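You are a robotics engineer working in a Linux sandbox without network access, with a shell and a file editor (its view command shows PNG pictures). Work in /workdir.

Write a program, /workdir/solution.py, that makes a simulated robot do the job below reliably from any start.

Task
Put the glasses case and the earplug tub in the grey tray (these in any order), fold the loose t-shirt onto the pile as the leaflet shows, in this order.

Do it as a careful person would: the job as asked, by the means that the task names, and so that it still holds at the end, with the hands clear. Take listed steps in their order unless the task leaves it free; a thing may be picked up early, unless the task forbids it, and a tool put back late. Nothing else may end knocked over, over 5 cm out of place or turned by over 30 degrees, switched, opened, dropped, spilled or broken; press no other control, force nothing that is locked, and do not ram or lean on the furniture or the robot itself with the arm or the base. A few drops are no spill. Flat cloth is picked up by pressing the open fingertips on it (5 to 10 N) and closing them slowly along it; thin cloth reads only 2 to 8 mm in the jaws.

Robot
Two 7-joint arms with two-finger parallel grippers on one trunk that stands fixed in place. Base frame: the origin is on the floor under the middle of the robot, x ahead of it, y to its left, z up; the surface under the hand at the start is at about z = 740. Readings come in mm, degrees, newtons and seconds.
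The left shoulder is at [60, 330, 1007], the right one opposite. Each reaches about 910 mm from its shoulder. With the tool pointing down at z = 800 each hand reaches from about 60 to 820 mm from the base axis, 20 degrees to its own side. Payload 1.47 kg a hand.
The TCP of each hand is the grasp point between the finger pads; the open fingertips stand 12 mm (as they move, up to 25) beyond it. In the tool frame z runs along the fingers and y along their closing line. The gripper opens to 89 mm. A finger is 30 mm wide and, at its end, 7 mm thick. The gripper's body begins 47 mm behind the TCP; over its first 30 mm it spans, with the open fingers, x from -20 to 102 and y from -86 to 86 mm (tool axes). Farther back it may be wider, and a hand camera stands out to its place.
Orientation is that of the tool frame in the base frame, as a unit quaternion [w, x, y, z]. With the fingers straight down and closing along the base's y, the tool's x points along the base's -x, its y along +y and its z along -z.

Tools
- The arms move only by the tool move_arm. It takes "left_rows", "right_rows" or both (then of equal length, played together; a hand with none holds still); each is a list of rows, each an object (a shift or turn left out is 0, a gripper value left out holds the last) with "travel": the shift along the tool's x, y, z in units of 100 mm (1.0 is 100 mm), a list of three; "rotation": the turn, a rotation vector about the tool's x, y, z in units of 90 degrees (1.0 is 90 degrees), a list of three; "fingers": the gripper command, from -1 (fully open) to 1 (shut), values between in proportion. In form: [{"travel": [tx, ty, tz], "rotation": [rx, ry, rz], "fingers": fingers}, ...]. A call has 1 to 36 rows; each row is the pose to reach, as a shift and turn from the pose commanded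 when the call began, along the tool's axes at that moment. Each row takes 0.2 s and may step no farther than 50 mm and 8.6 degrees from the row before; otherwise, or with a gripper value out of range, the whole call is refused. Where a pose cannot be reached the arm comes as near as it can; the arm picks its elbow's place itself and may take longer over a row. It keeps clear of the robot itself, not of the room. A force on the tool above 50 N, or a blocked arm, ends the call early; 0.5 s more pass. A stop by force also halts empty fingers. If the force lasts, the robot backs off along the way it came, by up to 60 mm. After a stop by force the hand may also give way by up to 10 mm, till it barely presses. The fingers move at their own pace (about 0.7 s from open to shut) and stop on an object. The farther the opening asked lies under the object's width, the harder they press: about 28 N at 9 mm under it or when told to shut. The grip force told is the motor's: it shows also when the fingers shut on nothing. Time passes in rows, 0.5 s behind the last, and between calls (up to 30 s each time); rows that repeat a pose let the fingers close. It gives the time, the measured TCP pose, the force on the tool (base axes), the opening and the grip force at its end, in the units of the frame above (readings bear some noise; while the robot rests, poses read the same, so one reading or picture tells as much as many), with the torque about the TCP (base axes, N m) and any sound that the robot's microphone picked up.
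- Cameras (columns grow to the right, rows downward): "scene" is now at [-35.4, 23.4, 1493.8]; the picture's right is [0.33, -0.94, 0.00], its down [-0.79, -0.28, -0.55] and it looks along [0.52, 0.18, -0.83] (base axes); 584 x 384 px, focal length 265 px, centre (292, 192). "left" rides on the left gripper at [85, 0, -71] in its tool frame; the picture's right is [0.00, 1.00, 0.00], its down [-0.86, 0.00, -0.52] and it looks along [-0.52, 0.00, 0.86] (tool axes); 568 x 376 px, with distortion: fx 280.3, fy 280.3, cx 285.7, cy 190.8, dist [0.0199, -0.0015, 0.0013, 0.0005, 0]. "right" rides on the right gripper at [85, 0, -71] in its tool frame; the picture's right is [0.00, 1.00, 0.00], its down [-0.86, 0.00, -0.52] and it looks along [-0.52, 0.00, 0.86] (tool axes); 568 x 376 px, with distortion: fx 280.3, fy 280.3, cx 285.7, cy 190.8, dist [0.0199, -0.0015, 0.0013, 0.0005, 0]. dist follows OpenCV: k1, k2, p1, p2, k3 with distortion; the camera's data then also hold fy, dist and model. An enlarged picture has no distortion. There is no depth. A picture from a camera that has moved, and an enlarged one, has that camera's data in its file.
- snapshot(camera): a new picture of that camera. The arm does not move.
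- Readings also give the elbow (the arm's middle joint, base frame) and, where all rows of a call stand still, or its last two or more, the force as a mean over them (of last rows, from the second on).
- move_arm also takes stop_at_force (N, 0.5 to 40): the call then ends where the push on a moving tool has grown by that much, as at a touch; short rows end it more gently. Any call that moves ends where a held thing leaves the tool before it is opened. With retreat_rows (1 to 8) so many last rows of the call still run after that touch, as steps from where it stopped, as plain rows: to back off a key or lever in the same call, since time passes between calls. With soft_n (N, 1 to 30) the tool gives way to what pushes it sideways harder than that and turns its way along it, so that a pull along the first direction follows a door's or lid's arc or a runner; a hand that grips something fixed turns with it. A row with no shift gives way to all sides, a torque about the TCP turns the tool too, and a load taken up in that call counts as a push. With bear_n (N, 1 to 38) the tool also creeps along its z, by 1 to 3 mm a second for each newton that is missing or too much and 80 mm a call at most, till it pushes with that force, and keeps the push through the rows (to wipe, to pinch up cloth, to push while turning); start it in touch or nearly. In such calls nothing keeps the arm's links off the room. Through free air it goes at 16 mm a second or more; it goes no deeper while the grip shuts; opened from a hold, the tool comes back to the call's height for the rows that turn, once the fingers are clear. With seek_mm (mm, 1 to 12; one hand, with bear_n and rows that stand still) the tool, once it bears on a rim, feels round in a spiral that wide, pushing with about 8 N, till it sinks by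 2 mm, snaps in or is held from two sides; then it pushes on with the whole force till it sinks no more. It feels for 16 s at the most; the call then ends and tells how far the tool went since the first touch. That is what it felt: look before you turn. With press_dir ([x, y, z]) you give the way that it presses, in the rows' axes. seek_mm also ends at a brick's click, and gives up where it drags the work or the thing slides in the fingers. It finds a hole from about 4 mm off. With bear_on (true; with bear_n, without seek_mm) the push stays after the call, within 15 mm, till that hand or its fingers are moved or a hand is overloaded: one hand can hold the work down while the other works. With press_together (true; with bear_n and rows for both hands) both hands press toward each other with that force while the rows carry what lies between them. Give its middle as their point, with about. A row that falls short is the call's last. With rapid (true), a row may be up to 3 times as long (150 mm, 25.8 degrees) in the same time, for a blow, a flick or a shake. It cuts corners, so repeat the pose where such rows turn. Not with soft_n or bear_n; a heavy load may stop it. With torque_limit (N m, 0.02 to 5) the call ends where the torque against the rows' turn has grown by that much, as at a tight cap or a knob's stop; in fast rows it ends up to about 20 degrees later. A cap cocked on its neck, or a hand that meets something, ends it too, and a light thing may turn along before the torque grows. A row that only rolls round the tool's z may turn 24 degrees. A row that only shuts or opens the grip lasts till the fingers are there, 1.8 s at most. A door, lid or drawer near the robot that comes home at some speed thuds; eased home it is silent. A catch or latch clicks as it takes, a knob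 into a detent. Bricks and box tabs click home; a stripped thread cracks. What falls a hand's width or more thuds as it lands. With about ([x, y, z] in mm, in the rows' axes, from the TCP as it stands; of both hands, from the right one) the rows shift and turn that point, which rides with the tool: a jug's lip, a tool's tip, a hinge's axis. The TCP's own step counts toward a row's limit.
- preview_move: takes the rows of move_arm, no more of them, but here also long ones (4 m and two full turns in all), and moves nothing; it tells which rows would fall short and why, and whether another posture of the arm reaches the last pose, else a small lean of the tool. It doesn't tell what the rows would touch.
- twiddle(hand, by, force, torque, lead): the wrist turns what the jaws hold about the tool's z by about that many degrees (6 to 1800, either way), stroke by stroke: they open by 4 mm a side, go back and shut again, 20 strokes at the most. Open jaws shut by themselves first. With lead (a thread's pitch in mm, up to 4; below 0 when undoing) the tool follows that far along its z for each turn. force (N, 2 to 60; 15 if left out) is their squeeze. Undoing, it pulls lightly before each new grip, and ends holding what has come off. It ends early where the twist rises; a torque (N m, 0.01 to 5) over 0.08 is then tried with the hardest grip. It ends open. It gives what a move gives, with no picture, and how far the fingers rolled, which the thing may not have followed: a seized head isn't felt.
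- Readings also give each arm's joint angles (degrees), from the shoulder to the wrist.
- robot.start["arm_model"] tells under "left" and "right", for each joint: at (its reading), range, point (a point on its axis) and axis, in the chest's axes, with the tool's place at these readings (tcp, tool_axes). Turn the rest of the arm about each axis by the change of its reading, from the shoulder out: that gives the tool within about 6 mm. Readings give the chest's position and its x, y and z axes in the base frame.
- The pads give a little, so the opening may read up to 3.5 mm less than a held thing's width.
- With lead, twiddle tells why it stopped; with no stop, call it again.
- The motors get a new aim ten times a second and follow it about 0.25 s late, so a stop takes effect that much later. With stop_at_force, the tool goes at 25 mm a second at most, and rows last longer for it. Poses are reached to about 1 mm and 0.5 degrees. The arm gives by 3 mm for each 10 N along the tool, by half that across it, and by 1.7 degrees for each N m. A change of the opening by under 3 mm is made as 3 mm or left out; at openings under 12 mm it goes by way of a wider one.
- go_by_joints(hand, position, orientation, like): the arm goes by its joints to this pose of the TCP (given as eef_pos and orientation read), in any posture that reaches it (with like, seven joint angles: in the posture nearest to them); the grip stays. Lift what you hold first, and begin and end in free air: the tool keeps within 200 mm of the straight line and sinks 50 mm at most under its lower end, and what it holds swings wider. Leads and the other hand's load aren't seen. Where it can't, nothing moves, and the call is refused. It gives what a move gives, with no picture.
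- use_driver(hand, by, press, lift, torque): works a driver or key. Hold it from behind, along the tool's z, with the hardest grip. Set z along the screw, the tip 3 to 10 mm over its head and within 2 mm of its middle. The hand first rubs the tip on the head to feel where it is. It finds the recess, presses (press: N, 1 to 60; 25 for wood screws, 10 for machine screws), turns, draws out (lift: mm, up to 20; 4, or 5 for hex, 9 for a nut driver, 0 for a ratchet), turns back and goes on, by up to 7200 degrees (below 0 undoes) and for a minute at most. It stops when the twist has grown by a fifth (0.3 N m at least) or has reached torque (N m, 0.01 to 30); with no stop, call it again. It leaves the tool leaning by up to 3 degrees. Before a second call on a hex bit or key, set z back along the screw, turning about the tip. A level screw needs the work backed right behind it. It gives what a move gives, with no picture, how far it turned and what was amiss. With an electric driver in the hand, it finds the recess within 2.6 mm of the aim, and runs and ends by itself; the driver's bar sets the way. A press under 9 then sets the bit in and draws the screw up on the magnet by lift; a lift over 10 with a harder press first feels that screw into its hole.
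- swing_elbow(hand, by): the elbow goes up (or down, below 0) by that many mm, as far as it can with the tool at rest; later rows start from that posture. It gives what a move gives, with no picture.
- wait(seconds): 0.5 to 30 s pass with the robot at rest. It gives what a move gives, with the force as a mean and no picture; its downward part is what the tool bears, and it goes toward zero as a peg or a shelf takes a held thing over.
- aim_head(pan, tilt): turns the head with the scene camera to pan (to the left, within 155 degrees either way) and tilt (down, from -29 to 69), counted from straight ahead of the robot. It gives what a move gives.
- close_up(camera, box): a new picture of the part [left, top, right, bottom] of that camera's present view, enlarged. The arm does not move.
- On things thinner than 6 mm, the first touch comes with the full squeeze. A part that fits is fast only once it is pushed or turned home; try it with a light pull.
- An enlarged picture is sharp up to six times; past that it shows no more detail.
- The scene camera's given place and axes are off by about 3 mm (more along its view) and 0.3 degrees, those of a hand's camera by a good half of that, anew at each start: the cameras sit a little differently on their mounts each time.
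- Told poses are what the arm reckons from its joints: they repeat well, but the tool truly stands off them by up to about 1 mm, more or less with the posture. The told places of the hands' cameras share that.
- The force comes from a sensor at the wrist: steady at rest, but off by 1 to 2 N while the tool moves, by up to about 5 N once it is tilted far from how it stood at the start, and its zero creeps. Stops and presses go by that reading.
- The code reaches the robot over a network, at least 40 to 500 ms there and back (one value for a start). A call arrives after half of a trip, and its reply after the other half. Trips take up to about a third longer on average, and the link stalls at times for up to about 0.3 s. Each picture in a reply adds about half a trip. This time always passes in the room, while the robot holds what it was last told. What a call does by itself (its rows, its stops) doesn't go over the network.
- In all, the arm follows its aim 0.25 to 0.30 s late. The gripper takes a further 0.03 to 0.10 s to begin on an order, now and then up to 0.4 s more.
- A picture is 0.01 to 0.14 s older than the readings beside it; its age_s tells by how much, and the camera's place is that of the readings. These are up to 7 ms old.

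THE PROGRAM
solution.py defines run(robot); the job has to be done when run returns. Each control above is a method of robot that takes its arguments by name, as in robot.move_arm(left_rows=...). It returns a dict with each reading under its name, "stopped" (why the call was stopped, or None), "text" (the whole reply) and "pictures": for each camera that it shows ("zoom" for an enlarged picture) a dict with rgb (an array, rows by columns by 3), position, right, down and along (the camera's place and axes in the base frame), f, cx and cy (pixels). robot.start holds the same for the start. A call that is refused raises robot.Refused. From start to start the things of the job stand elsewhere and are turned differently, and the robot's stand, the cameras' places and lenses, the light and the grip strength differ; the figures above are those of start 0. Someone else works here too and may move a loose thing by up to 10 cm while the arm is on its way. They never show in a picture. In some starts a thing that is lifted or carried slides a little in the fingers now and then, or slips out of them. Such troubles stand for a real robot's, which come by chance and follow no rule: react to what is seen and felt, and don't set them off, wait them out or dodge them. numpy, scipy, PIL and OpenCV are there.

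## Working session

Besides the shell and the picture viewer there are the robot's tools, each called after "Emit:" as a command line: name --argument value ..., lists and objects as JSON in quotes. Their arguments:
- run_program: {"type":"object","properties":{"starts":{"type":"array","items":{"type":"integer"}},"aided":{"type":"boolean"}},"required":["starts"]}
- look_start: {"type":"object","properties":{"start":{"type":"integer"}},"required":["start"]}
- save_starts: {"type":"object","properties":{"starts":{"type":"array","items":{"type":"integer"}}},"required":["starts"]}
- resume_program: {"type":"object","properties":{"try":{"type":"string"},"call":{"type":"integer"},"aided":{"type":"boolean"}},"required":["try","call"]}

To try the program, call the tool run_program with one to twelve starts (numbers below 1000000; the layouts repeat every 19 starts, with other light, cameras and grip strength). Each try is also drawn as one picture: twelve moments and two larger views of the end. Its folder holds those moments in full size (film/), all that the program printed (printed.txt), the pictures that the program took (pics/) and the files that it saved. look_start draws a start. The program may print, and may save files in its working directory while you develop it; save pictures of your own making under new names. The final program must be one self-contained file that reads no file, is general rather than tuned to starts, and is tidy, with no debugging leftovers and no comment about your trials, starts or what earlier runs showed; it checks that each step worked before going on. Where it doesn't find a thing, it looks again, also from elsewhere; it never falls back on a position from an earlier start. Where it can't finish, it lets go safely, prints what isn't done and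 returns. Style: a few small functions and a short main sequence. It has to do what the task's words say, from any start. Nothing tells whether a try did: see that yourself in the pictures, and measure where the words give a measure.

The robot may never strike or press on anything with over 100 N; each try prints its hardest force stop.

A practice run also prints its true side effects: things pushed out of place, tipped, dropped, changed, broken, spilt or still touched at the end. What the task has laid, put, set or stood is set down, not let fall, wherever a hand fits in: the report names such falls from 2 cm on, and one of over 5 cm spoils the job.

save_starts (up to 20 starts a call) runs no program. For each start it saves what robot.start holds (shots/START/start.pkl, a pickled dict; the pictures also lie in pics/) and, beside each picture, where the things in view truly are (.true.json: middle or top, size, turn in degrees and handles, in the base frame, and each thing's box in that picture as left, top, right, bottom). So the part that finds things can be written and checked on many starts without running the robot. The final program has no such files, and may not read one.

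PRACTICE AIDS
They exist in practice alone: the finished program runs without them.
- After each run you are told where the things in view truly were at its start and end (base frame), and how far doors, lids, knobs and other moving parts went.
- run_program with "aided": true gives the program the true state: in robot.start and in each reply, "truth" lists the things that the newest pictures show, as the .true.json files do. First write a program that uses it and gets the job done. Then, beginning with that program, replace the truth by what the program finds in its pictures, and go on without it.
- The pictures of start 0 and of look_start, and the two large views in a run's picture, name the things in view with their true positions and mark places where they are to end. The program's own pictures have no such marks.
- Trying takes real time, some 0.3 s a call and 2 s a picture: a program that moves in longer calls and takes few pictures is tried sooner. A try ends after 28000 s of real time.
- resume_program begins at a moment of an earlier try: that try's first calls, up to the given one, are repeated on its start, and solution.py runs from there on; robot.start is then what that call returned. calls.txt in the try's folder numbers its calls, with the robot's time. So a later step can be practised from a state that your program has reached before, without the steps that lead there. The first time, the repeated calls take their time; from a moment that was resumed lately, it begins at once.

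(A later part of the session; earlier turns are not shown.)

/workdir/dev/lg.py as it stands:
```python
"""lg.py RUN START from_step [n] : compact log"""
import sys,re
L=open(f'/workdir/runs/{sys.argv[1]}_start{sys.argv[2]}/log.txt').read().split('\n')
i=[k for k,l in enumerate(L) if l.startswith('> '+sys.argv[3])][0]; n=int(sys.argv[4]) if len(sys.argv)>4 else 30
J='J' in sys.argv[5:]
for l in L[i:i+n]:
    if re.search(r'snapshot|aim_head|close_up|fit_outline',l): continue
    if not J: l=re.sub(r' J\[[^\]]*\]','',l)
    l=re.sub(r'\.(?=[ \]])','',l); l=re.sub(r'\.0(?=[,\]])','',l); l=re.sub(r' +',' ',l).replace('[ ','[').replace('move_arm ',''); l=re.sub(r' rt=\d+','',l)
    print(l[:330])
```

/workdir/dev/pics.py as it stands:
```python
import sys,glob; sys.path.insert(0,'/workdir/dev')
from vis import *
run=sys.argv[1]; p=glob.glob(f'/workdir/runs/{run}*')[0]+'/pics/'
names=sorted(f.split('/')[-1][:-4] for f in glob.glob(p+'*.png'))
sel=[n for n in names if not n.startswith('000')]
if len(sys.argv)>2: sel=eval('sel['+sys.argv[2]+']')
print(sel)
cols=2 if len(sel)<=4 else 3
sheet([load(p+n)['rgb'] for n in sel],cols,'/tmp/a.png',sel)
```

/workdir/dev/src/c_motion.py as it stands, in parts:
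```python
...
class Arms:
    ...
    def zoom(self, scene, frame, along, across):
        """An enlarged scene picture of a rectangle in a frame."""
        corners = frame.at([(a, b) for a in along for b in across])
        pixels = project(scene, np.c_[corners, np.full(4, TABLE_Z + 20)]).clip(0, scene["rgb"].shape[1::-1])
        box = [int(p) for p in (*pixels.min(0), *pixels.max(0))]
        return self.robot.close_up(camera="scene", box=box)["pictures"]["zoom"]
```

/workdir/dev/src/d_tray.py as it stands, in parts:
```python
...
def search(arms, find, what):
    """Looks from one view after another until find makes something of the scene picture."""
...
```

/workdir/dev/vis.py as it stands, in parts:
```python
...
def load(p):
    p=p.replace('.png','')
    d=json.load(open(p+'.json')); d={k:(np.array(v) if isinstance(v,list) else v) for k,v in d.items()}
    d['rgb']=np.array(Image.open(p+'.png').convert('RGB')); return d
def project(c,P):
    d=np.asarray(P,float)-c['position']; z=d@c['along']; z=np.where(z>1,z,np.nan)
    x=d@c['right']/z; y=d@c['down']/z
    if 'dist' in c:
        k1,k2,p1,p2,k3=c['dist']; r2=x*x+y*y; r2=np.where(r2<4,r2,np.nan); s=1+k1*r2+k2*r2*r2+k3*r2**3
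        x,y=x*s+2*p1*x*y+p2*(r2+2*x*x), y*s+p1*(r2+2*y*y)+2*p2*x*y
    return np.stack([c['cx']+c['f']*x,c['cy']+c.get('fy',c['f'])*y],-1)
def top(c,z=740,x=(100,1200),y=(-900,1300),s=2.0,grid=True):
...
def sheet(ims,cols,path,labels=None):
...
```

View /tmp/a1.png

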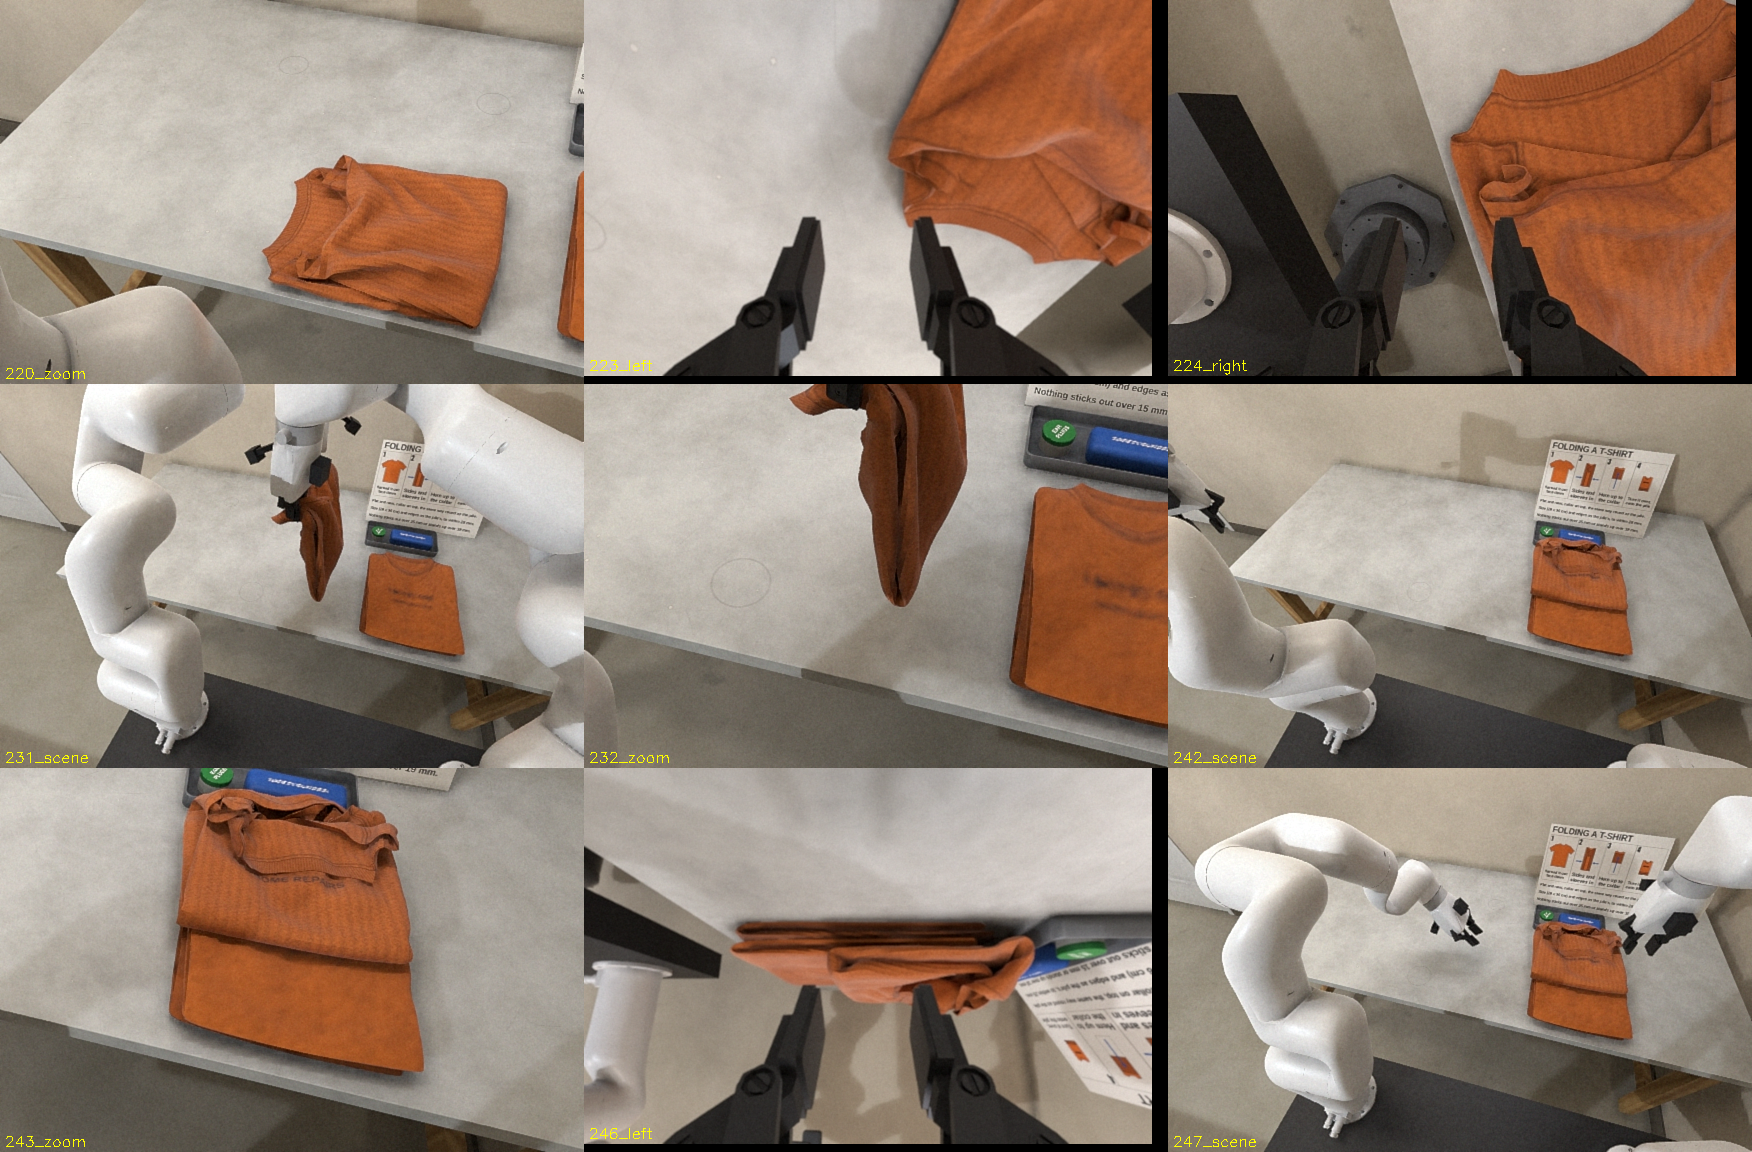

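```bash
cd /workdir; cat > /tmp/t.py <<'E'
import sys; sys.path.insert(0,'/workdir/dev')
from vis import *
c=load('runs/027_start2/pics/232_zoom')
def ray(c,u,v): return c['along']+c['right']*(u-c['cx'])/c['f']+c['down']*(v-c['cy'])/c['f']
r=ray(c,316,220)
for x in (350,370,390): 
    t=(x-c['position'][0])/r[0]; print(c['position']+t*r)
E
python3 /tmp/t.py; python3 dev/lg.py 027 0 turn_over 75; grep -n "^> " runs/027_start0/log.txt | head -40; grep -E "^   (9[0-9]|10[0-9]) " runs/027_start0/log.txt | cut -c1-60 | tail -8
```

```text
[350.          61.38724922 917.90362368]
[370.          63.60001597 887.25822835]
[390.          65.81278273 856.61283303]
> turn_over @126 F([449 -112],-0.0) F([653 631],-140.3)
 127 n9 t=240.8 |l [710 487 895] F[-0 -0 0] w39.7 |r [289 82 894] F[0 0 -0] w40.0 
 = corner F([295 55],71.3)
 130 n4 t=243.8 |l [704 484 772] F[0 -0 0] w35.5 |r [303 76 773] F[-0 0 0] w35.8 
 131 n7 t=245.9 |l [706 485 766] F[-2 -1 8] w35.5 |r [303 78 768] F[-1 0 7] w36.8 
 132 n3 t=253.1 |l [706 485 767] F[-1 -0 7] w4.8 |r [303 80 769] F[-1 1 10] w6.4 
 133 n35 t=261.0 |l [457 696 1031] F[-0 -0 -1] w3.8 |r [432 121 1083] F[-0 0 -1] w3.8 
 134 n11 t=263.9 |l [290 698 786] F[0 0 0] w3.5 |r [228 123 815] F[-0 0 -0] w3.8 
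 135 n7 t=266.3 |r [362 122 784] F[0 1 0] w3.8 
 136 n1 t=267.6 |r [362 122 785] F[1 1 0] w40.0 
 137 n3 t=268.9 |r [379 123 820] F[1 1 0] w40.0 
 138 n3 t=270.3 |r [381 122 912] F[1 1 -0] w40.0 
 139 n3 t=272.5 |r [293 108 894] F[0 0 -0] w40.0 
 = end_point [268 114]
 141 n4 t=274.5 |r [272 115 773] F[0 0 -0] w35.8 
 142 n7 t=276.7 |r [274 115 768] F[1 -2 8] w36.8 
 143 n3 t=283.4 |r [275 116 770] F[2 -1 11] w4.5 
 144 n20 t=288.4 |l [290 696 784] F[0 -0 0] w3.5 |r [288 104 778] F[-0 0 0] w1.9 
 145 n1 t=289.7 |l [290 696 784] F[0 -0 0] w39.7 |r [288 104 778] F[0 0 -0] w40.0 
 146 n3 t=291.3 |l [279 708 819] F[0 -1 -0] w39.7 |r [278 93 819] F[0 0 -0] w40.0 
 147 n3 t=293.4 |l [279 708 914] F[0 -0 0] w39.7 |r [279 93 914] F[-0 0 -0] w40.0 
 148 n1 t=294.4 |l [279 708 913] F[0 -0 0] w39.7 |r [278 93 914] F[-0 0 -0] w40.0 
 149 n11 t=298.1 |l [449 400 1054] F[0 -0 0] w39.7 |r [450 -247 1055] F[0 0 -0] w40.0 
 150 n8 t=301.3 |l [283 700 1080] F[-0 -0 0] w39.7 |r [291 -451 1125] F[-0 0 -0] w40.0 
 truth {'top_z': 779, 'own_corners': [[611, 77, 742], [373, 109, 746], [480, 634, 750], [756, 598, 748]], 'neck': [409, 741, 742]}
 154 n8 t=306.3 |l [449 401 1055] F[0 -0 0] w39.7 |r [449 -250 1054] F[0 0 -0] w40.0 
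 = corner F([308 79],63.7)
 = corner F([312 78],67.2)
 = corner F([612 76],119.8)
 = corner F([625 76],133.1)
 = corner F([626 77],133.8)
 = find_shirt F([404 762],-90.5)
 = spread_face_down (F([404 762],-90.5))
> fold_far_side @154 F([449 -112],-0.0) F([404 762],-90.5)
 155 n10 t=309.9 |l [742 539 891] F[-0 0 -0] w39.7 |r [630 71 895] F[-0 0 -0] w40.0 
 = end_point [757 562]
 = end_point [618 100]
 158 n4 t=312.3 |l [754 558 773] F[0 -0 -0] w42.9 |r [618 99 773] F[-0 0 -1] w40.0 
 159 n7 t=314.5 |l [757 560 768] F[-1 -1 7] w43.2 |r [618 99 767] F[-1 -2 9] w40.6 
 160 n3 t=321.2 |l [757 563 769] F[-2 1 8] w4.8 |r [618 102 768] F[-2 1 9] w3.8 
 161 n17 t=326.2 |l [368 564 778] F[0 0 1] w3.2 |r [490 99 773] F[-1 -1 -0] w2.6 
 162 n1 t=327.9 |l [368 566 781] F[-0 -1 0] w3.2 |r [489 101 784] F[-1 -0 -1] w2.6 
 163 n1 t=329.2 |l [368 567 781] F[-0 0 -0] w40.0 |r [489 101 784] F[-1 -0 -1] w40.3 
 164 n3 t=330.6 |l [351 557 817] F[-0 0 -1] w40.0 |r [471 101 818] F[-1 -0 -1] w40.3 
 165 n3 t=332.0 |l [353 559 913] F[-0 0 -0] w40.0 |r [471 101 912] F[-1 -0 -1] w40.3 
> fold_hem @165 F([449 -112],-0.0)
> measure_strip @165 F([449 -112],-0.0) 682.00
 166 n1 t=332.9 |l [353 558 912] F[-0 0 -1] w40.0 |r [471 102 913] F[-1 -0 -1] w40.3 
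 167 n16 t=337.0 |l [450 399 1053] F[0 0 0] w40.0 |r [449 -252 1052] F[-0 -0 0] w40.3 
 168 n8 t=339.4 |l [279 701 1080] F[0 -1 0] w40.0 |r [290 -450 1124] F[0 -0 -0] w40.3 
 truth {'top_z': 776, 'own_corners': [[498, 78, 762], [377, 109, 746], [486, 630, 746], [365, 583, 758]], 'neck': [422, 739, 742]}
 172 n8 t=344.4 |l [451 400 1053] F[0 -0 0] w40.0 |r [450 -251 1054] F[0 0 -0] w40.3 
 = measure_strip (F([436 415],-90.8))
 = end_point [536 80]
 = end_point [315 78]
 173 n9 t=347.8 |l [536 81 894] F[0 -0 0] w40.0 |r [316 78 894] F[-0 0 -0] w40.3 
 = end_point [524 78]
 = end_point [303 80]
 176 n4 t=350.2 |l [524 80 773] F[0 -0 0] w48.0 |r [303 82 773] F[-0 0 -0] w48.3 
 177 n7 t=352.3 |l [525 79 767] F[-1 0 8] w48.6 |r [304 84 765] F[-1 2 7] w49.3 
4:> locate_pile @2 
18:> stow @10 earplug tub F([ 449. -112.],-0.0)
39:> pick_up @26 earplug tub F([ 449. -112.],-0.0) F([489. -80.],180.0)
60:> set_down @38 earplug tub F([715. -80.],90.5)
79:> stow @52 glasses case F([ 449. -112.],-0.0)
100:> pick_up @68 glasses case F([ 449. -112.],-0.0) F([ 380. -100.],102.8)
113:> set_down @76 glasses case F([715. -81.],90.5)
132:> fold_shirt @90 F([ 449. -112.],-0.0)
133:> spread_face_down @90 F([ 449. -112.],-0.0)
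134:> trail @90 F([ 449. -112.],-0.0) 145.00
153:> stretch_out @105 F([ 449. -112.],-0.0)
186:> turn_over @126 F([ 449. -112.],-0.0) F([653. 631.],-140.3)
227:> fold_far_side @154 F([ 449. -112.],-0.0) F([404. 762.],-90.5)
241:> fold_hem @165 F([ 449. -112.],-0.0)
242:> measure_strip @165 F([ 449. -112.],-0.0) 682.00
269:> lay_on_pile @185 F([ 449. -112.],-0.0)
270:> measure_strip @185 F([ 449. -112.],-0.0) 362.00
   102 move_arm n3 t=183.3 rt=203 |l [344. 490. 767.] F[-1. 
   103 move_arm n6 t=185.3 rt=222 |l [ 340.  488. 1010.] F[ 
   104 move_arm n35 t=193.0 rt=298 |l [ 495.  482. 1285.] F[
   105 move_arm n9 t=196.4 rt=332 |l [ 499.  687. 1093.] F[ 
   106 snapshot scene
   107 move_arm n11 t=200.5 rt=360 |r [482. 158. 897.] F[ 0.
   108 snapshot right
   109 move_arm n4 t=203.2 rt=379 |r [453. 170. 773.] F[ 0. 
```

```bash
cd /workdir; python3 dev/pics.py 027_start0 -14:-2
```

```text
['155_right', '168_right', '182_scene', '183_zoom', '186_left', '187_right', '202_scene', '203_zoom', '206_left', '207_right', '214_left', '226_scene']
```

View /tmp/a.png

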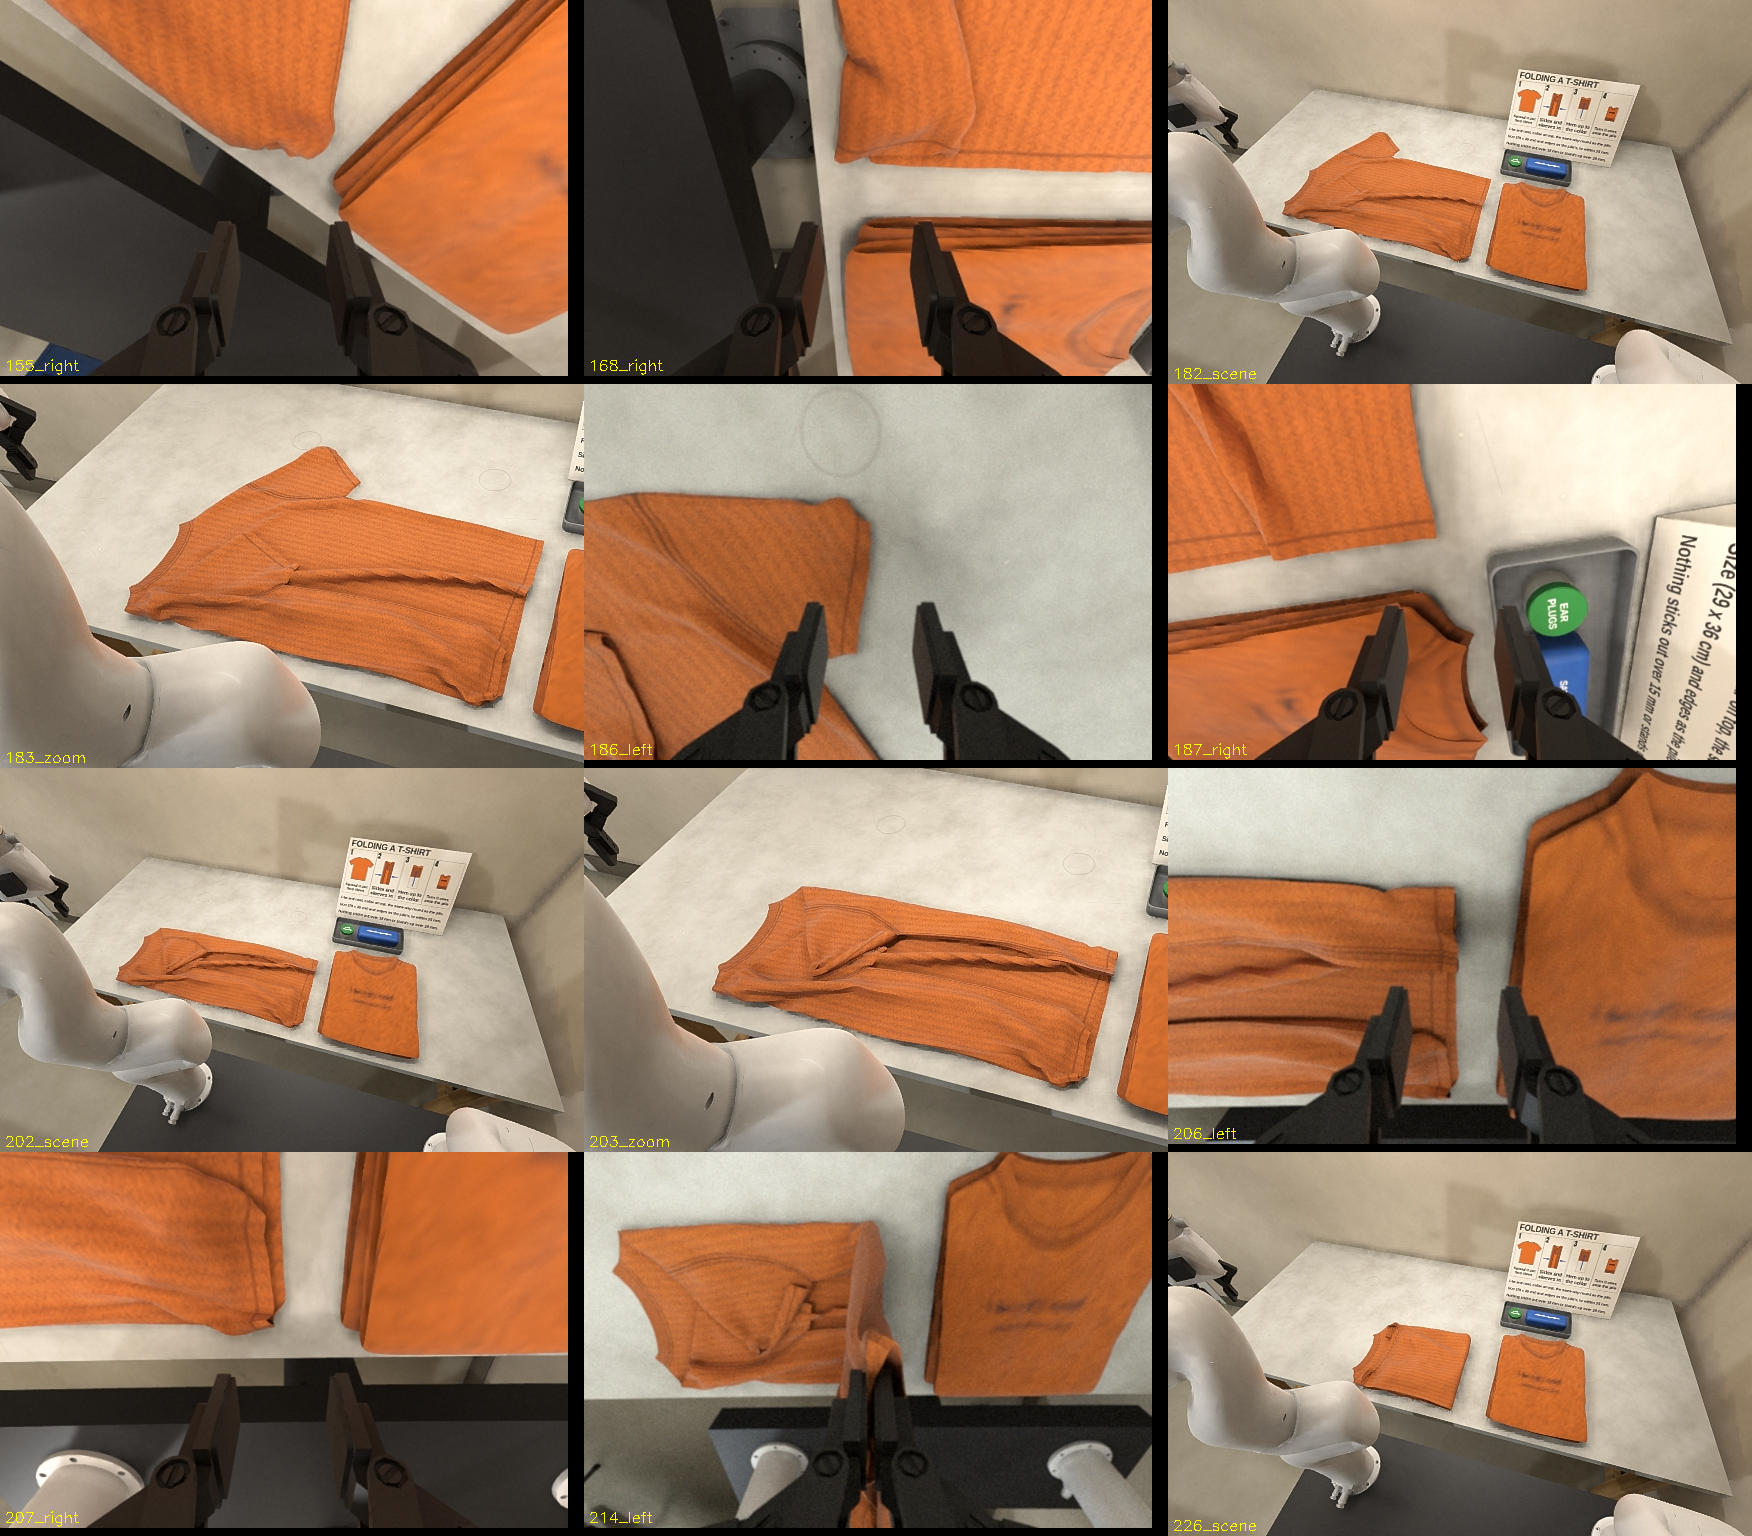

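```bash
cd /workdir; for d in runs/02[4-7]_start*; do echo -n "$(basename $d): "; grep -E "^> (trail|stretch_out|turn_over|fold_far_side|fold_hem|lay_on_pile)|top_z" $d/log.txt | sed -E "s/^> ([a-z_]+).*/\1/; s/.*'top_z': ([0-9]+).*/\1/" | uniq | tr '\n' ' ' | cut -c1-190; echo; done; cat shots/0/pics/*scene.true.json 2>/dev/null | head -c 2500; ls shots/0 shots/0/pics; which gcc cc g++ clang tcc; python3 -c "import numba" ; python3 -c "import mujoco"
```

```text
024_start0: 
024_start1: 
024_start10: 
024_start13: 
024_start14: 
024_start17: 
024_start2: 
024_start3: 
024_start4: 
024_start5: 
024_start6: 
024_start8: 
025_start0: 815 trail 815 stretch_out 776 turn_over 777 fold_far_side fold_hem 789 lay_on_pile 790 821 

025_start1: 815 trail 815 stretch_out 779 turn_over 783 fold_far_side fold_hem 783 lay_on_pile 814 821 

025_start13: 815 trail 815 stretch_out 778 turn_over 774 fold_far_side fold_hem 784 lay_on_pile 789 819 

025_start17: 815 trail 815 stretch_out 780 turn_over 776 fold_far_side fold_hem 781 1062 

025_start2: 815 trail 815 stretch_out 776 turn_over 773 fold_far_side fold_hem 784 lay_on_pile 792 817 

025_start5: 815 trail 815 stretch_out 777 turn_over 776 fold_far_side fold_hem 790 lay_on_pile 787 1157 

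026_start0: 815 trail 815 849 

026_start1: 815 trail 815 stretch_out 778 turn_over 775 fold_far_side fold_hem 779 lay_on_pile 792 835 

026_start13: 815 trail 815 stretch_out 778 turn_over 772 turn_over 772 

026_start17: 815 trail 815 stretch_out 776 turn_over 778 fold_far_side fold_hem 784 lay_on_pile 789 

026_start2: 815 trail 815 stretch_out 780 turn_over 789 fold_far_side 789 

026_start5: 815 trail 815 stretch_out 777 turn_over 777 fold_far_side fold_hem 780 lay_on_pile 789 843 

027_start0: 815 trail 815 stretch_out 784 turn_over 779 fold_far_side fold_hem 776 lay_on_pile 790 

027_start1: 815 trail 815 stretch_out 772 turn_over 792 fold_far_side fold_hem 792 lay_on_pile 795 1135 851 

027_start13: 815 trail 815 stretch_out 778 turn_over trail 836 stretch_out 793 trail 793 stretch_out 787 trail 787 stretch_out 790 trail 790 stretch_out 807 

027_start17: 815 trail 815 stretch_out 777 turn_over 777 trail 777 stretch_out 801 trail 801 stretch_out 787 turn_over 775 

027_start2: 815 trail 815 stretch_out 780 turn_over 779 fold_far_side fold_hem 785 lay_on_pile 796 1170 853 

027_start3: 815 trail 815 trail 853 stretch_out 778 turn_over 775 

027_start5: 815 trail 815 stretch_out 778 turn_over 790 fold_far_side trail 790 stretch_out 788 turn_over 771 

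027_start8: 815 trail 815 stretch_out 784 turn_over 774 trail 774 stretch_out 785 trail 785 stretch_out 799 trail 799 stretch_out 800 trail 800 stretch_out 772 

{"time_s": 0.0, "things": [{"name": "glasses case", "centre": [378.0, -100.0, 799.0], "size": [148.0, 53.0, 40.0], "yaw": -78.0, "tilt": 0, "foot_top_z": [779.0, 819.0], "box": [353, 211, 407, 236]}, {"name": "grey tray inside", "top": [718.0, -80.0, 744.0], "size": [248.0, 108.0], "yaw": -90.0}, {"name": "earplug tub", "centre": [488.0, -80.0, 796.0], "size": [50.0, 50.0, 34.0], "yaw": -90.0, "tilt": 0, "foot_top_z": [779.0, 813.0], "box": [369, 183, 388, 201]}, {"name": "orange work t-shirt", "centre": [486.0, 316.0, 761.0], "corners": [[323.0, 498.0, 751.0], [512.0, 91.0, 768.0], [566.0, 92.0, 774.0], [564.0, 488.0, 742.0]], "top_z": 815.0, "own_corners": [[383.0, 340.0, 761.0], [433.0, 302.0, 759.0], [383.0, 331.0, 741.0], [348.0, 510.0, 741.0]], "lies_open": 0.25, "neck": [558.0, 447.0, 741.0], "box": [196, 136, 334, 198]}, {"name": "folded work t-shirt", "centre": [452.0, -114.0, 769.0], "size": [286.0, 372.0, 20.0], "yaw": -89.0, "tilt": 0, "foot_top_z": [760.0, 779.0], "box": [331, 163, 433, 275]}, {"name": "folded work t-shirt", "centre": [469.0, -109.0, 749.0], "size": [286.0, 372.0, 20.0], "yaw": -91.0, "tilt": 0, "foot_top_z": [736.0, 762.0], "box": [327, 171, 419, 276]}]}shots/0:
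pics
start.pkl

shots/0/pics:
000_left.json
000_left.png
000_left.true.json
000_right.json
000_right.png
000_right.true.json
000_scene.json
000_scene.png
000_scene.true.jsongrep: runs/024_start0/log.txt: No such file or directory
grep: runs/024_start1/log.txt: No such file or directory
grep: runs/024_start10/log.txt: No such file or directory
grep: runs/024_start13/log.txt: No such file or directory
grep: runs/024_start14/log.txt: No such file or directory
grep: runs/024_start17/log.txt: No such file or directory
grep: runs/024_start2/log.txt: No such file or directory
grep: runs/024_start3/log.txt: No such file or directory
grep: runs/024_start4/log.txt: No such file or directory
grep: runs/024_start5/log.txt: No such file or directory
grep: runs/024_start6/log.txt: No such file or directory
grep: runs/024_start8/log.txt: No such file or directory
which: no gcc in (/usr/local/sbin:/usr/local/bin:/usr/sbin:/usr/bin:/sbin:/bin)
which: no cc in (/usr/local/sbin:/usr/local/bin:/usr/sbin:/usr/bin:/sbin:/bin)
which: no g++ in (/usr/local/sbin:/usr/local/bin:/usr/sbin:/usr/bin:/sbin:/bin)
which: no clang in (/usr/local/sbin:/usr/local/bin:/usr/sbin:/usr/bin:/sbin:/bin)
which: no tcc in (/usr/local/sbin:/usr/local/bin:/usr/sbin:/usr/bin:/sbin:/bin)
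Traceback (most recent call last):
  File "<string>", line 1, in <module>
    import numba
ModuleNotFoundError: No module named 'numba'
```

```bash
cd /workdir; python3 - <<'E'
import re
p=(0,0)
for l in open('runs/027_start2/log.txt'):
    if l.startswith('>'): print('\n'+l.split()[1],end=': ')
    m=re.search(r'^   (\d+) \w+ n(\d+) t=([\d.]+) rt=(\d+)',l)
    if m:
        t,rt=float(m[3]),int(m[4]); print(f"{t-p[0]:.0f}/{rt-p[1]}",end=' '); p=(t,rt)
E
echo; python3 dev/stages.py 026 stretch_out,turn_over,fold_far_side,fold_hem,lay_on_pile 1,5,17,13,2 2.0
```

```text
4/2 4/2 
locate_pile: 1/1 1/0 3/2 6/3 3/2 
stow: 3/2 3/2 3/2 6/4 4/1 3/4 4/1 3/2 6/4 
pick_up: 3/1 1/1 4/3 4/3 2/2 1/1 
set_down: 4/2 3/3 1/1 2/1 1/1 4/2 3/2 5/4 4/3 
stow: 4/3 3/2 3/2 6/4 4/1 3/3 4/3 3/2 5/5 
pick_up: 4/2 1/1 2/2 4/4 2/1 1/2 
set_down: 4/4 3/3 2/1 2/1 1/1 4/3 3/2 6/5 4/1 
fold_shirt: 
spread_face_down: 
trail: 3/4 4/1 3/3 6/5 2/2 2/4 2/16 7/46 2/20 8/68 2/25 
stretch_out: 5/45 3/21 2/17 7/60 2/23 1/11 9/75 2/10 2/12 1/10 1/1 5/5 2/2 2/2 3/3 6/7 
turn_over: 3/2 4/14 2/20 7/62 9/77 3/28 2/24 2/12 2/12 2/21 2/20 2/21 2/24 7/66 5/49 2/19 2/10 2/2 1/1 3/2 3/2 6/5 
fold_far_side: 4/3 4/12 2/16 7/63 6/49 2/18 2/12 2/1 
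fold_hem: 
measure_strip: 1/2 4/3 1/1 2/2 4/3 6/7 3/2 3/9 2/31 7/110 4/64 4/40 2/27 2/17 2/3 
lay_on_pile: 
measure_strip: 1/1 5/4 3/3 6/6 5/3 4/14 2/21 8/89 3/32 1/8 9/73 2/20 2/15 1/10 1/4 6/4 3/2 6/5 4/3 
```

View /tmp/a.png

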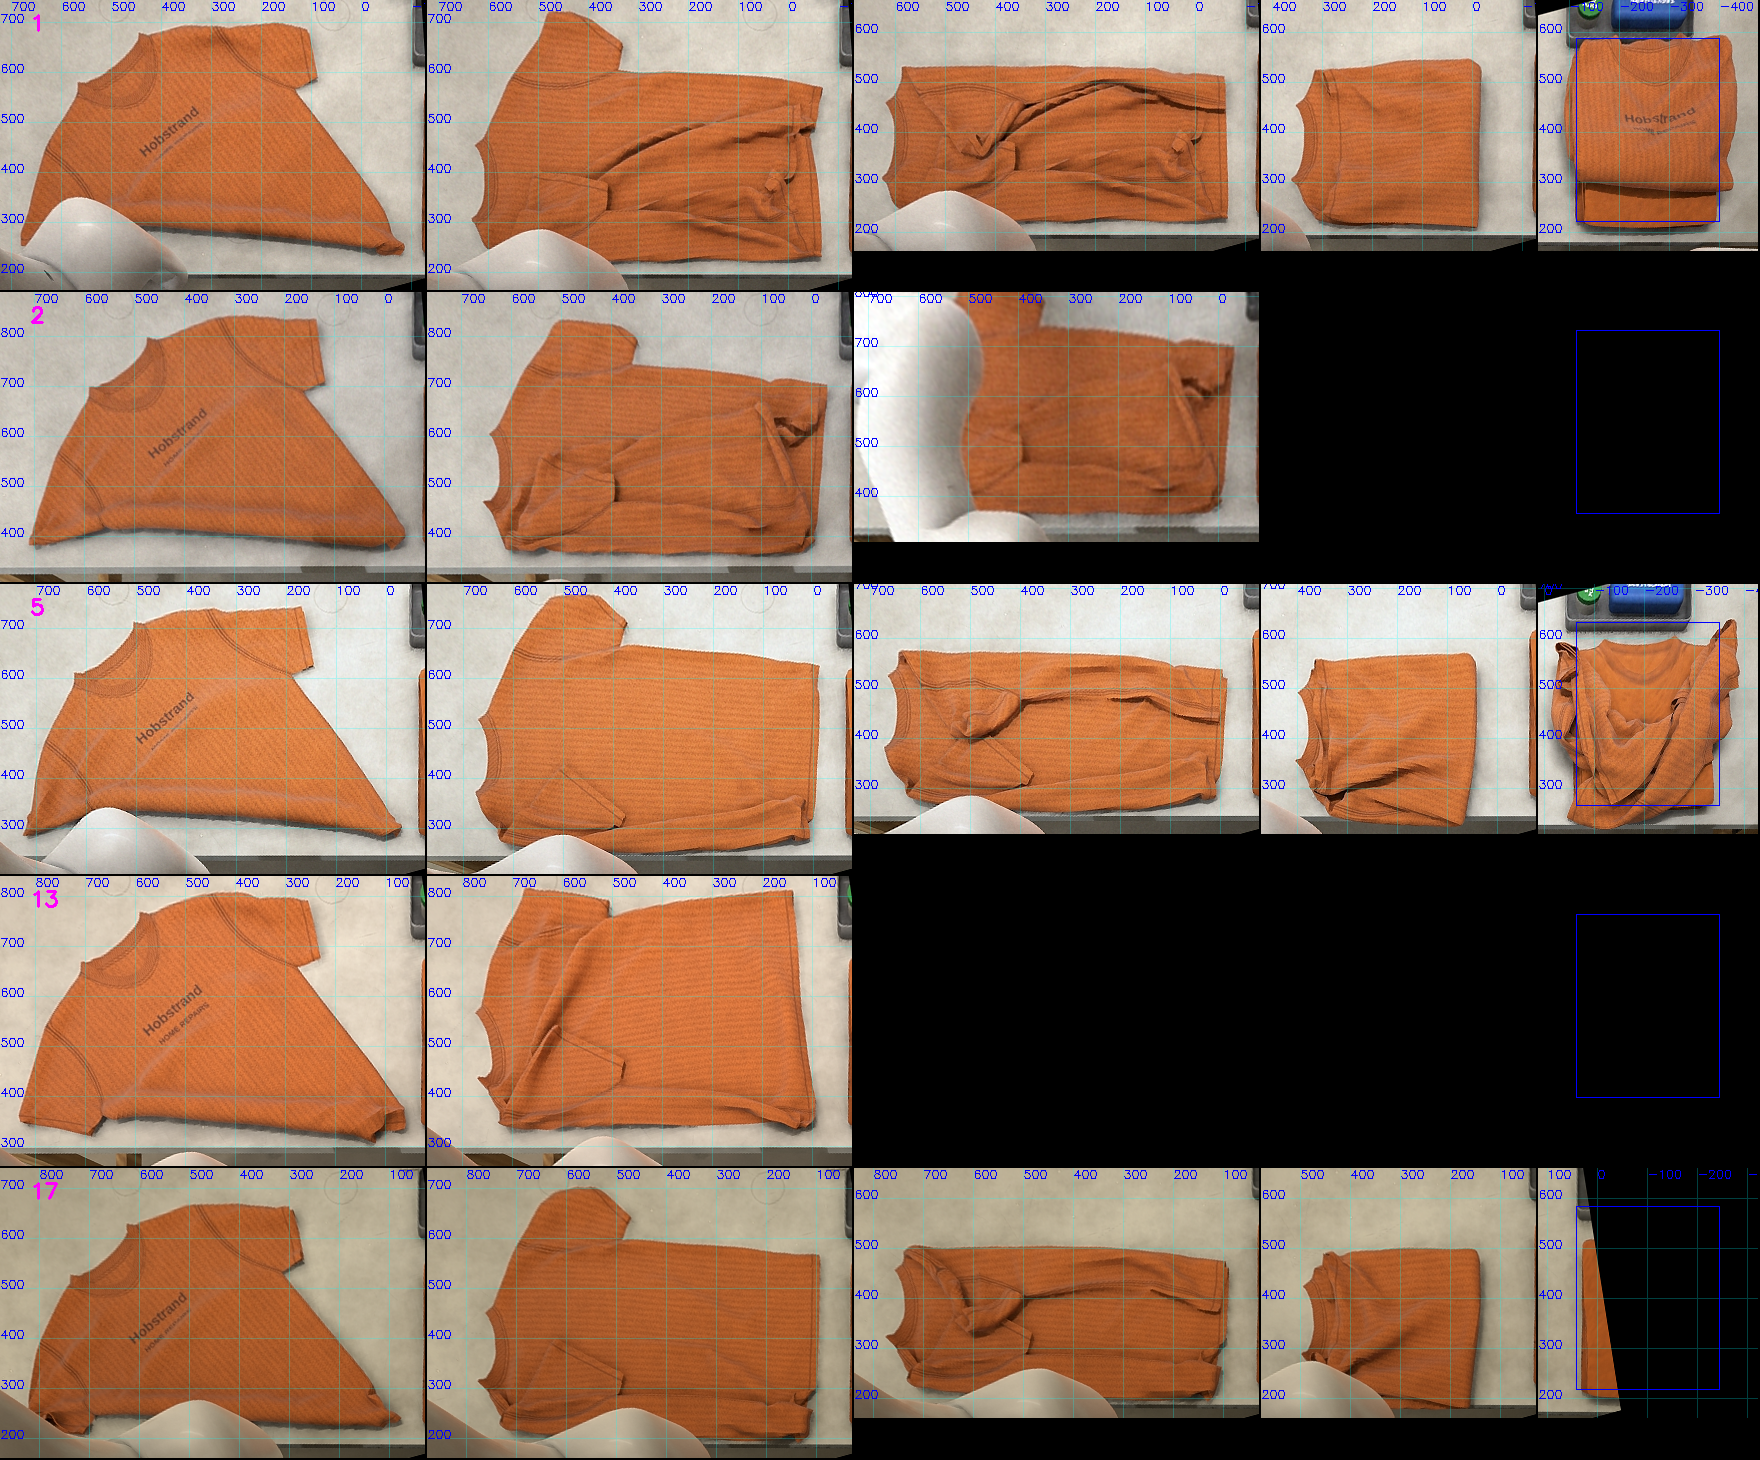

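```bash
cd /workdir; python3 dev/lg.py 027 0 lay_on_pile 26 J | tail -14; echo; python3 dev/lg.py 027 1 lay_on_pile 34 J | tail -14; echo;  python3 dev/lg.py 027 13 turn_over 16 | tail -10; echo; python3 dev/lg.py 027 3 trail 24 | tail -12
```

```text
 = measure_strip (F([439 312],-90.0))
 = corner F([573 442],-153.7)
 = corner F([298 463],-35.7)
 195 n16 t=399.1 |l [566 438 904] F[0 -0 0] w40.0 J[108 -29 -112 110 -31 62 -32] |r [238 333 868] F[-1 -1 -2] w40.0 J[55 36 27 99 -79 34 95] NOTE right hand out of reach, approached as far as the arm can: row 15 (row 15: the arm would meet the other arm; short by 15.0 mm and 1.0 degrees)
 196 n2 t=400.9 |l [566 440 904] F[0 -0 0] w40.0 J[108 -29 -111 110 -31 62 -32] |r [238 333 868] F[-1 -1 -2] w40.0 J[55 36 27 99 -79 34 95] NOTE right hand out of reach, approached as far as the arm can: row 1 (row 1: the arm would meet the other arm; short by 15.0 mm and 2.0 degrees)
 197 n2 t=401.8 |l [566 439 904] F[0 -0 0] w40.0 J[108 -29 -112 110 -31 62 -32] |r [238 333 868] F[-2 -1 -2] w40.0 J[55 36 27 99 -79 34 95] NOTE right hand out of reach, approached as far as the arm can: row 1 (row 1: the arm would meet the other arm; short by 15.0 mm and 2.0 degrees)
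 198 n2 t=402.8 |l [566 440 904] F[0 -1 -0] w40.0 J[108 -29 -111 110 -31 62 -33] |r [238 333 868] F[-1 -1 -3] w40.0 J[55 36 27 99 -79 34 95] NOTE right hand out of reach, approached as far as the arm can: row 1 (row 1: the arm would meet the other arm; short by 15.0 mm and 2.0 degrees)
 199 n1 t=403.7 |l [566 440 904] F[0 -0 -0] w40.0 J[108 -29 -111 110 -31 62 -33] |r [238 333 868] F[-2 -1 -3] w40.0 J[55 36 27 99 -79 34 95] 
 200 n2 t=404.7 |l [565 440 909] F[0 -0 0] w40.0 J[108 -28 -111 110 -30 62 -32] |r [238 333 868] F[-1 -1 -2] w40.0 J[55 36 27 99 -79 34 95] NOTE right hand out of reach, approached as far as the arm can: row 1 (row 1: the arm would meet the other arm; short by 22.0 mm and 2.0 degrees)
 201 n2 t=405.6 |l [566 440 909] F[0 -0 0] w40.0 J[108 -29 -111 110 -30 62 -32] |r [238 333 868] F[-2 -1 -2] w40.0 J[55 36 27 99 -79 34 95] NOTE right hand out of reach, approached as far as the arm can: row 1 (row 1: the arm would meet the other arm; short by 22.0 mm and 2.0 degrees)
 202 n2 t=406.6 |l [565 440 909] F[0 -0 0] w40.0 J[107 -29 -111 110 -30 62 -33] |r [238 333 868] F[-1 -1 -3] w40.0 J[55 36 27 99 -79 34 95] NOTE right hand out of reach, approached as far as the arm can: row 1 (row 1: the arm would meet the other arm; short by 22.0 mm and 2.0 degrees)
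Traceback (most recent call last):
 File "solution.py", line 795, in fold_shirt
 lay_on_pile(arms, pile)

 191 n4 t=380.9 |l [430 217 773] F[0 -0 1] w49.8 J[7 7 10 146 -2 27 -26] |r [226 204 774] F[0 0 1] w50.2 J[42 38 34 106 -28 46 46] 
 192 n7 t=383.0 |l [430 216 769] F[-1 1 8] w50.2 J[7 8 10 146 -2 25 -26] |r [226 205 768] F[-1 -2 9] w50.9 J[43 38 33 105 -29 45 47] 
 193 n3 t=386.1 |l [431 215 769] F[-1 -1 8] w3.4 J[7 8 10 146 -3 26 -26] |r [228 206 768] F[2 -1 8] w4.2 J[43 38 33 105 -29 45 46] 
 194 n11 t=389.1 |l [420 10 1138] F[0 0 -1] w3.0 J[18 3 24 85 -1 92 -2] |r [235 8 1139] F[0 0 -0] w4.2 J[22 -21 31 106 11 92 7] 
 truth {'top_z': 1135, 'own_corners': [[418, -21, 1058], [331, -70, 911], [287, -47, 964], [352, -21, 964]], 'neck': [305, 65, 1065]}
 197 n32 t=397.0 |l [516 -163 823] F[0 0 1] w3.0 J[36 51 18 68 -16 64 100] |r [516 -350 825] F[0 0 1] w3.4 J[57 21 -61 129 27 44 -157] 
 198 n1 t=398.3 |l [516 -163 824] F[1 -0 1] w39.9 J[36 50 18 68 -16 64 100] |r [516 -350 824] F[0 0 1] w39.5 J[57 21 -61 129 27 44 -157] 
 199 n3 t=399.6 |l [527 -151 857] F[0 0 -0] w39.9 J[35 48 18 66 -14 68 98] |r [528 -363 858] F[1 1 0] w39.5 J[58 18 -64 126 22 48 -155] 
 200 n2 t=400.7 |l [528 -151 914] F[-0 1 -1] w39.9 J[34 46 21 61 -15 75 98] |r [528 -363 914] F[1 0 0] w39.5 J[66 11 -73 122 12 55 -148] 
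 = fold_shirt 1.00
 201 n1 t=401.6 |l [527 -152 915] F[-0 0 0] w39.9 J[35 47 20 60 -16 76 98] |r [528 -362 915] F[1 0 0] w39.5 J[67 11 -73 122 12 56 -148] 
 202 n17 t=405.8 |l [452 401 1053] F[0 -0 -1] w39.9 J[-7 -16 -3 119 -0 77 0] |r [449 -252 1054] F[0 0 0] w39.5 J[52 -20 -35 119 -11 78 12] 
 203 go_by_joints n0 t=407.6 |r [450 -250 1054] F[0 0 0] w39.5 J[12 -16 0 119 -0 77 2] 
 204 go_by_joints n0 t=408.5 |l [450 400 1054] F[0 0 0] w39.9 J[-10 -16 -0 119 0 77 -0] 

 124 n4 t=262.0 |l [760 498 773] F[0 -0 0] w35.6 |r [344 88 774] F[-1 1 0] w35.6 
 125 n7 t=264.2 |l [762 500 768] F[-2 -1 8] w35.6 |r [344 90 767] F[-2 0 8] w36.4 
 126 n3 t=271.3 |l [763 500 768] F[-1 -1 8] w3.2 |r [345 91 767] F[-2 1 9] w6.5 
 127 n35 t=280.1 |l [511 700 1031] F[0 -0 -0] w2.5 |r [485 114 1083] F[-1 1 -1] w3.6 
 128 n11 t=283.3 |l [343 701 784] F[0 -0 0] w2.5 |r [280 112 816] F[-0 1 -0] w3.6 
 129 n7 t=285.6 |r [414 113 784] F[-1 0 0] w3.6 
 130 n1 t=286.8 |r [414 113 784] F[-0 0 -0] w39.6 
 131 n3 t=288.3 |r [432 113 820] F[-1 0 -0] w39.6 
 132 n3 t=289.7 |r [432 113 913] F[-0 1 -0] w39.6 
 133 n3 t=291.3 |r [345 97 893] F[-0 0 -0] w39.6 

 = corner F([395 458],-43.3)
 96 n4 t=159.4 |l [411 443 773] F[0 0 0] w42.3 
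 97 n7 t=161.9 |l [411 444 767] F[-0 -1 8] w42.3 
 98 n3 t=168.8 |l [412 443 768] F[-2 -2 12] w5.6 
 99 n6 t=171.4 |l [412 442 1010] F[0 -0 -0] w5.3 
 100 n35 t=175.0 |l [459 211 1402] F[0 -0 0] w0.0 stopped in row 14 (left hand): the held thing left the tool; the commanded pose is now the measured one NOTE stopped in row 14 (left hand): the held thing left the tool; the commanded pose is now the measured one
 101 n1 t=176.2 |l [459 212 1402] F[0 -1 0] w40.0 |r [451 -250 1054] F[-0 0 0] w40.0 
 102 n1 t=177.1 |l [457 224 1380] F[0 -0 0] w40.0 |r [450 -250 1055] F[-0 0 0] w40.0 
 103 n14 t=181.3 |l [280 700 1082] F[0 0 -0] w40.0 |r [291 -451 1124] F[0 0 0] w40.0 
> spread_face_down @103 F([452 -260],-0.1)
> trail @103 F([452 -260],-0.1) 145.00
 104 n1 t=182.9 |l [279 700 1080] F[0 -0 0] w40.0 |r [290 -450 1124] F[0 0 0] w40.0 
```

```bash
cd /workdir; cat > dev/zooms.py <<'E'
"""zooms.py RUN starts [mm/px] [slice] -> /tmp/a.png : every bench zoom of a try, from above"""
import sys,glob,re,pickle; sys.path.insert(0,'/workdir/dev')
from vis import *
run=sys.argv[1]; S=float(sys.argv[3]) if len(sys.argv)>3 else 3.5
ims=[];labels=[]
for s in sys.argv[2].split(','):
    d=f'/workdir/runs/{run}_start{s}'
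    px,py=next(v['frames'][0][0] for v in pickle.load(open(d+'/steps.pkl','rb')).values() if v['frames'])
    Z=[p for p in sorted(glob.glob(d+'/pics/*zoom.png'),key=lambda p:int(p.split('/')[-1].split('_')[0]))]
    Z=[p for p in Z if np.all(np.abs(project(load(p),[px,py+700,740])-[292,192])<[292,192])]
    if len(sys.argv)>4: Z=eval('Z['+sys.argv[4]+']')
    for p in Z: ims.append(top(load(p),z=744,x=(px-240,px+400),y=(py+100,py+1000),s=S,grid=False)); labels.append(s+':'+p.split('/')[-1][:3])
sheet(ims,max(1,1800//ims[0].shape[1]),'/tmp/a.png',labels)
E
python3 dev/zooms.py 027 13,17,8,3,5 3.6
```

```text
(no output)
```

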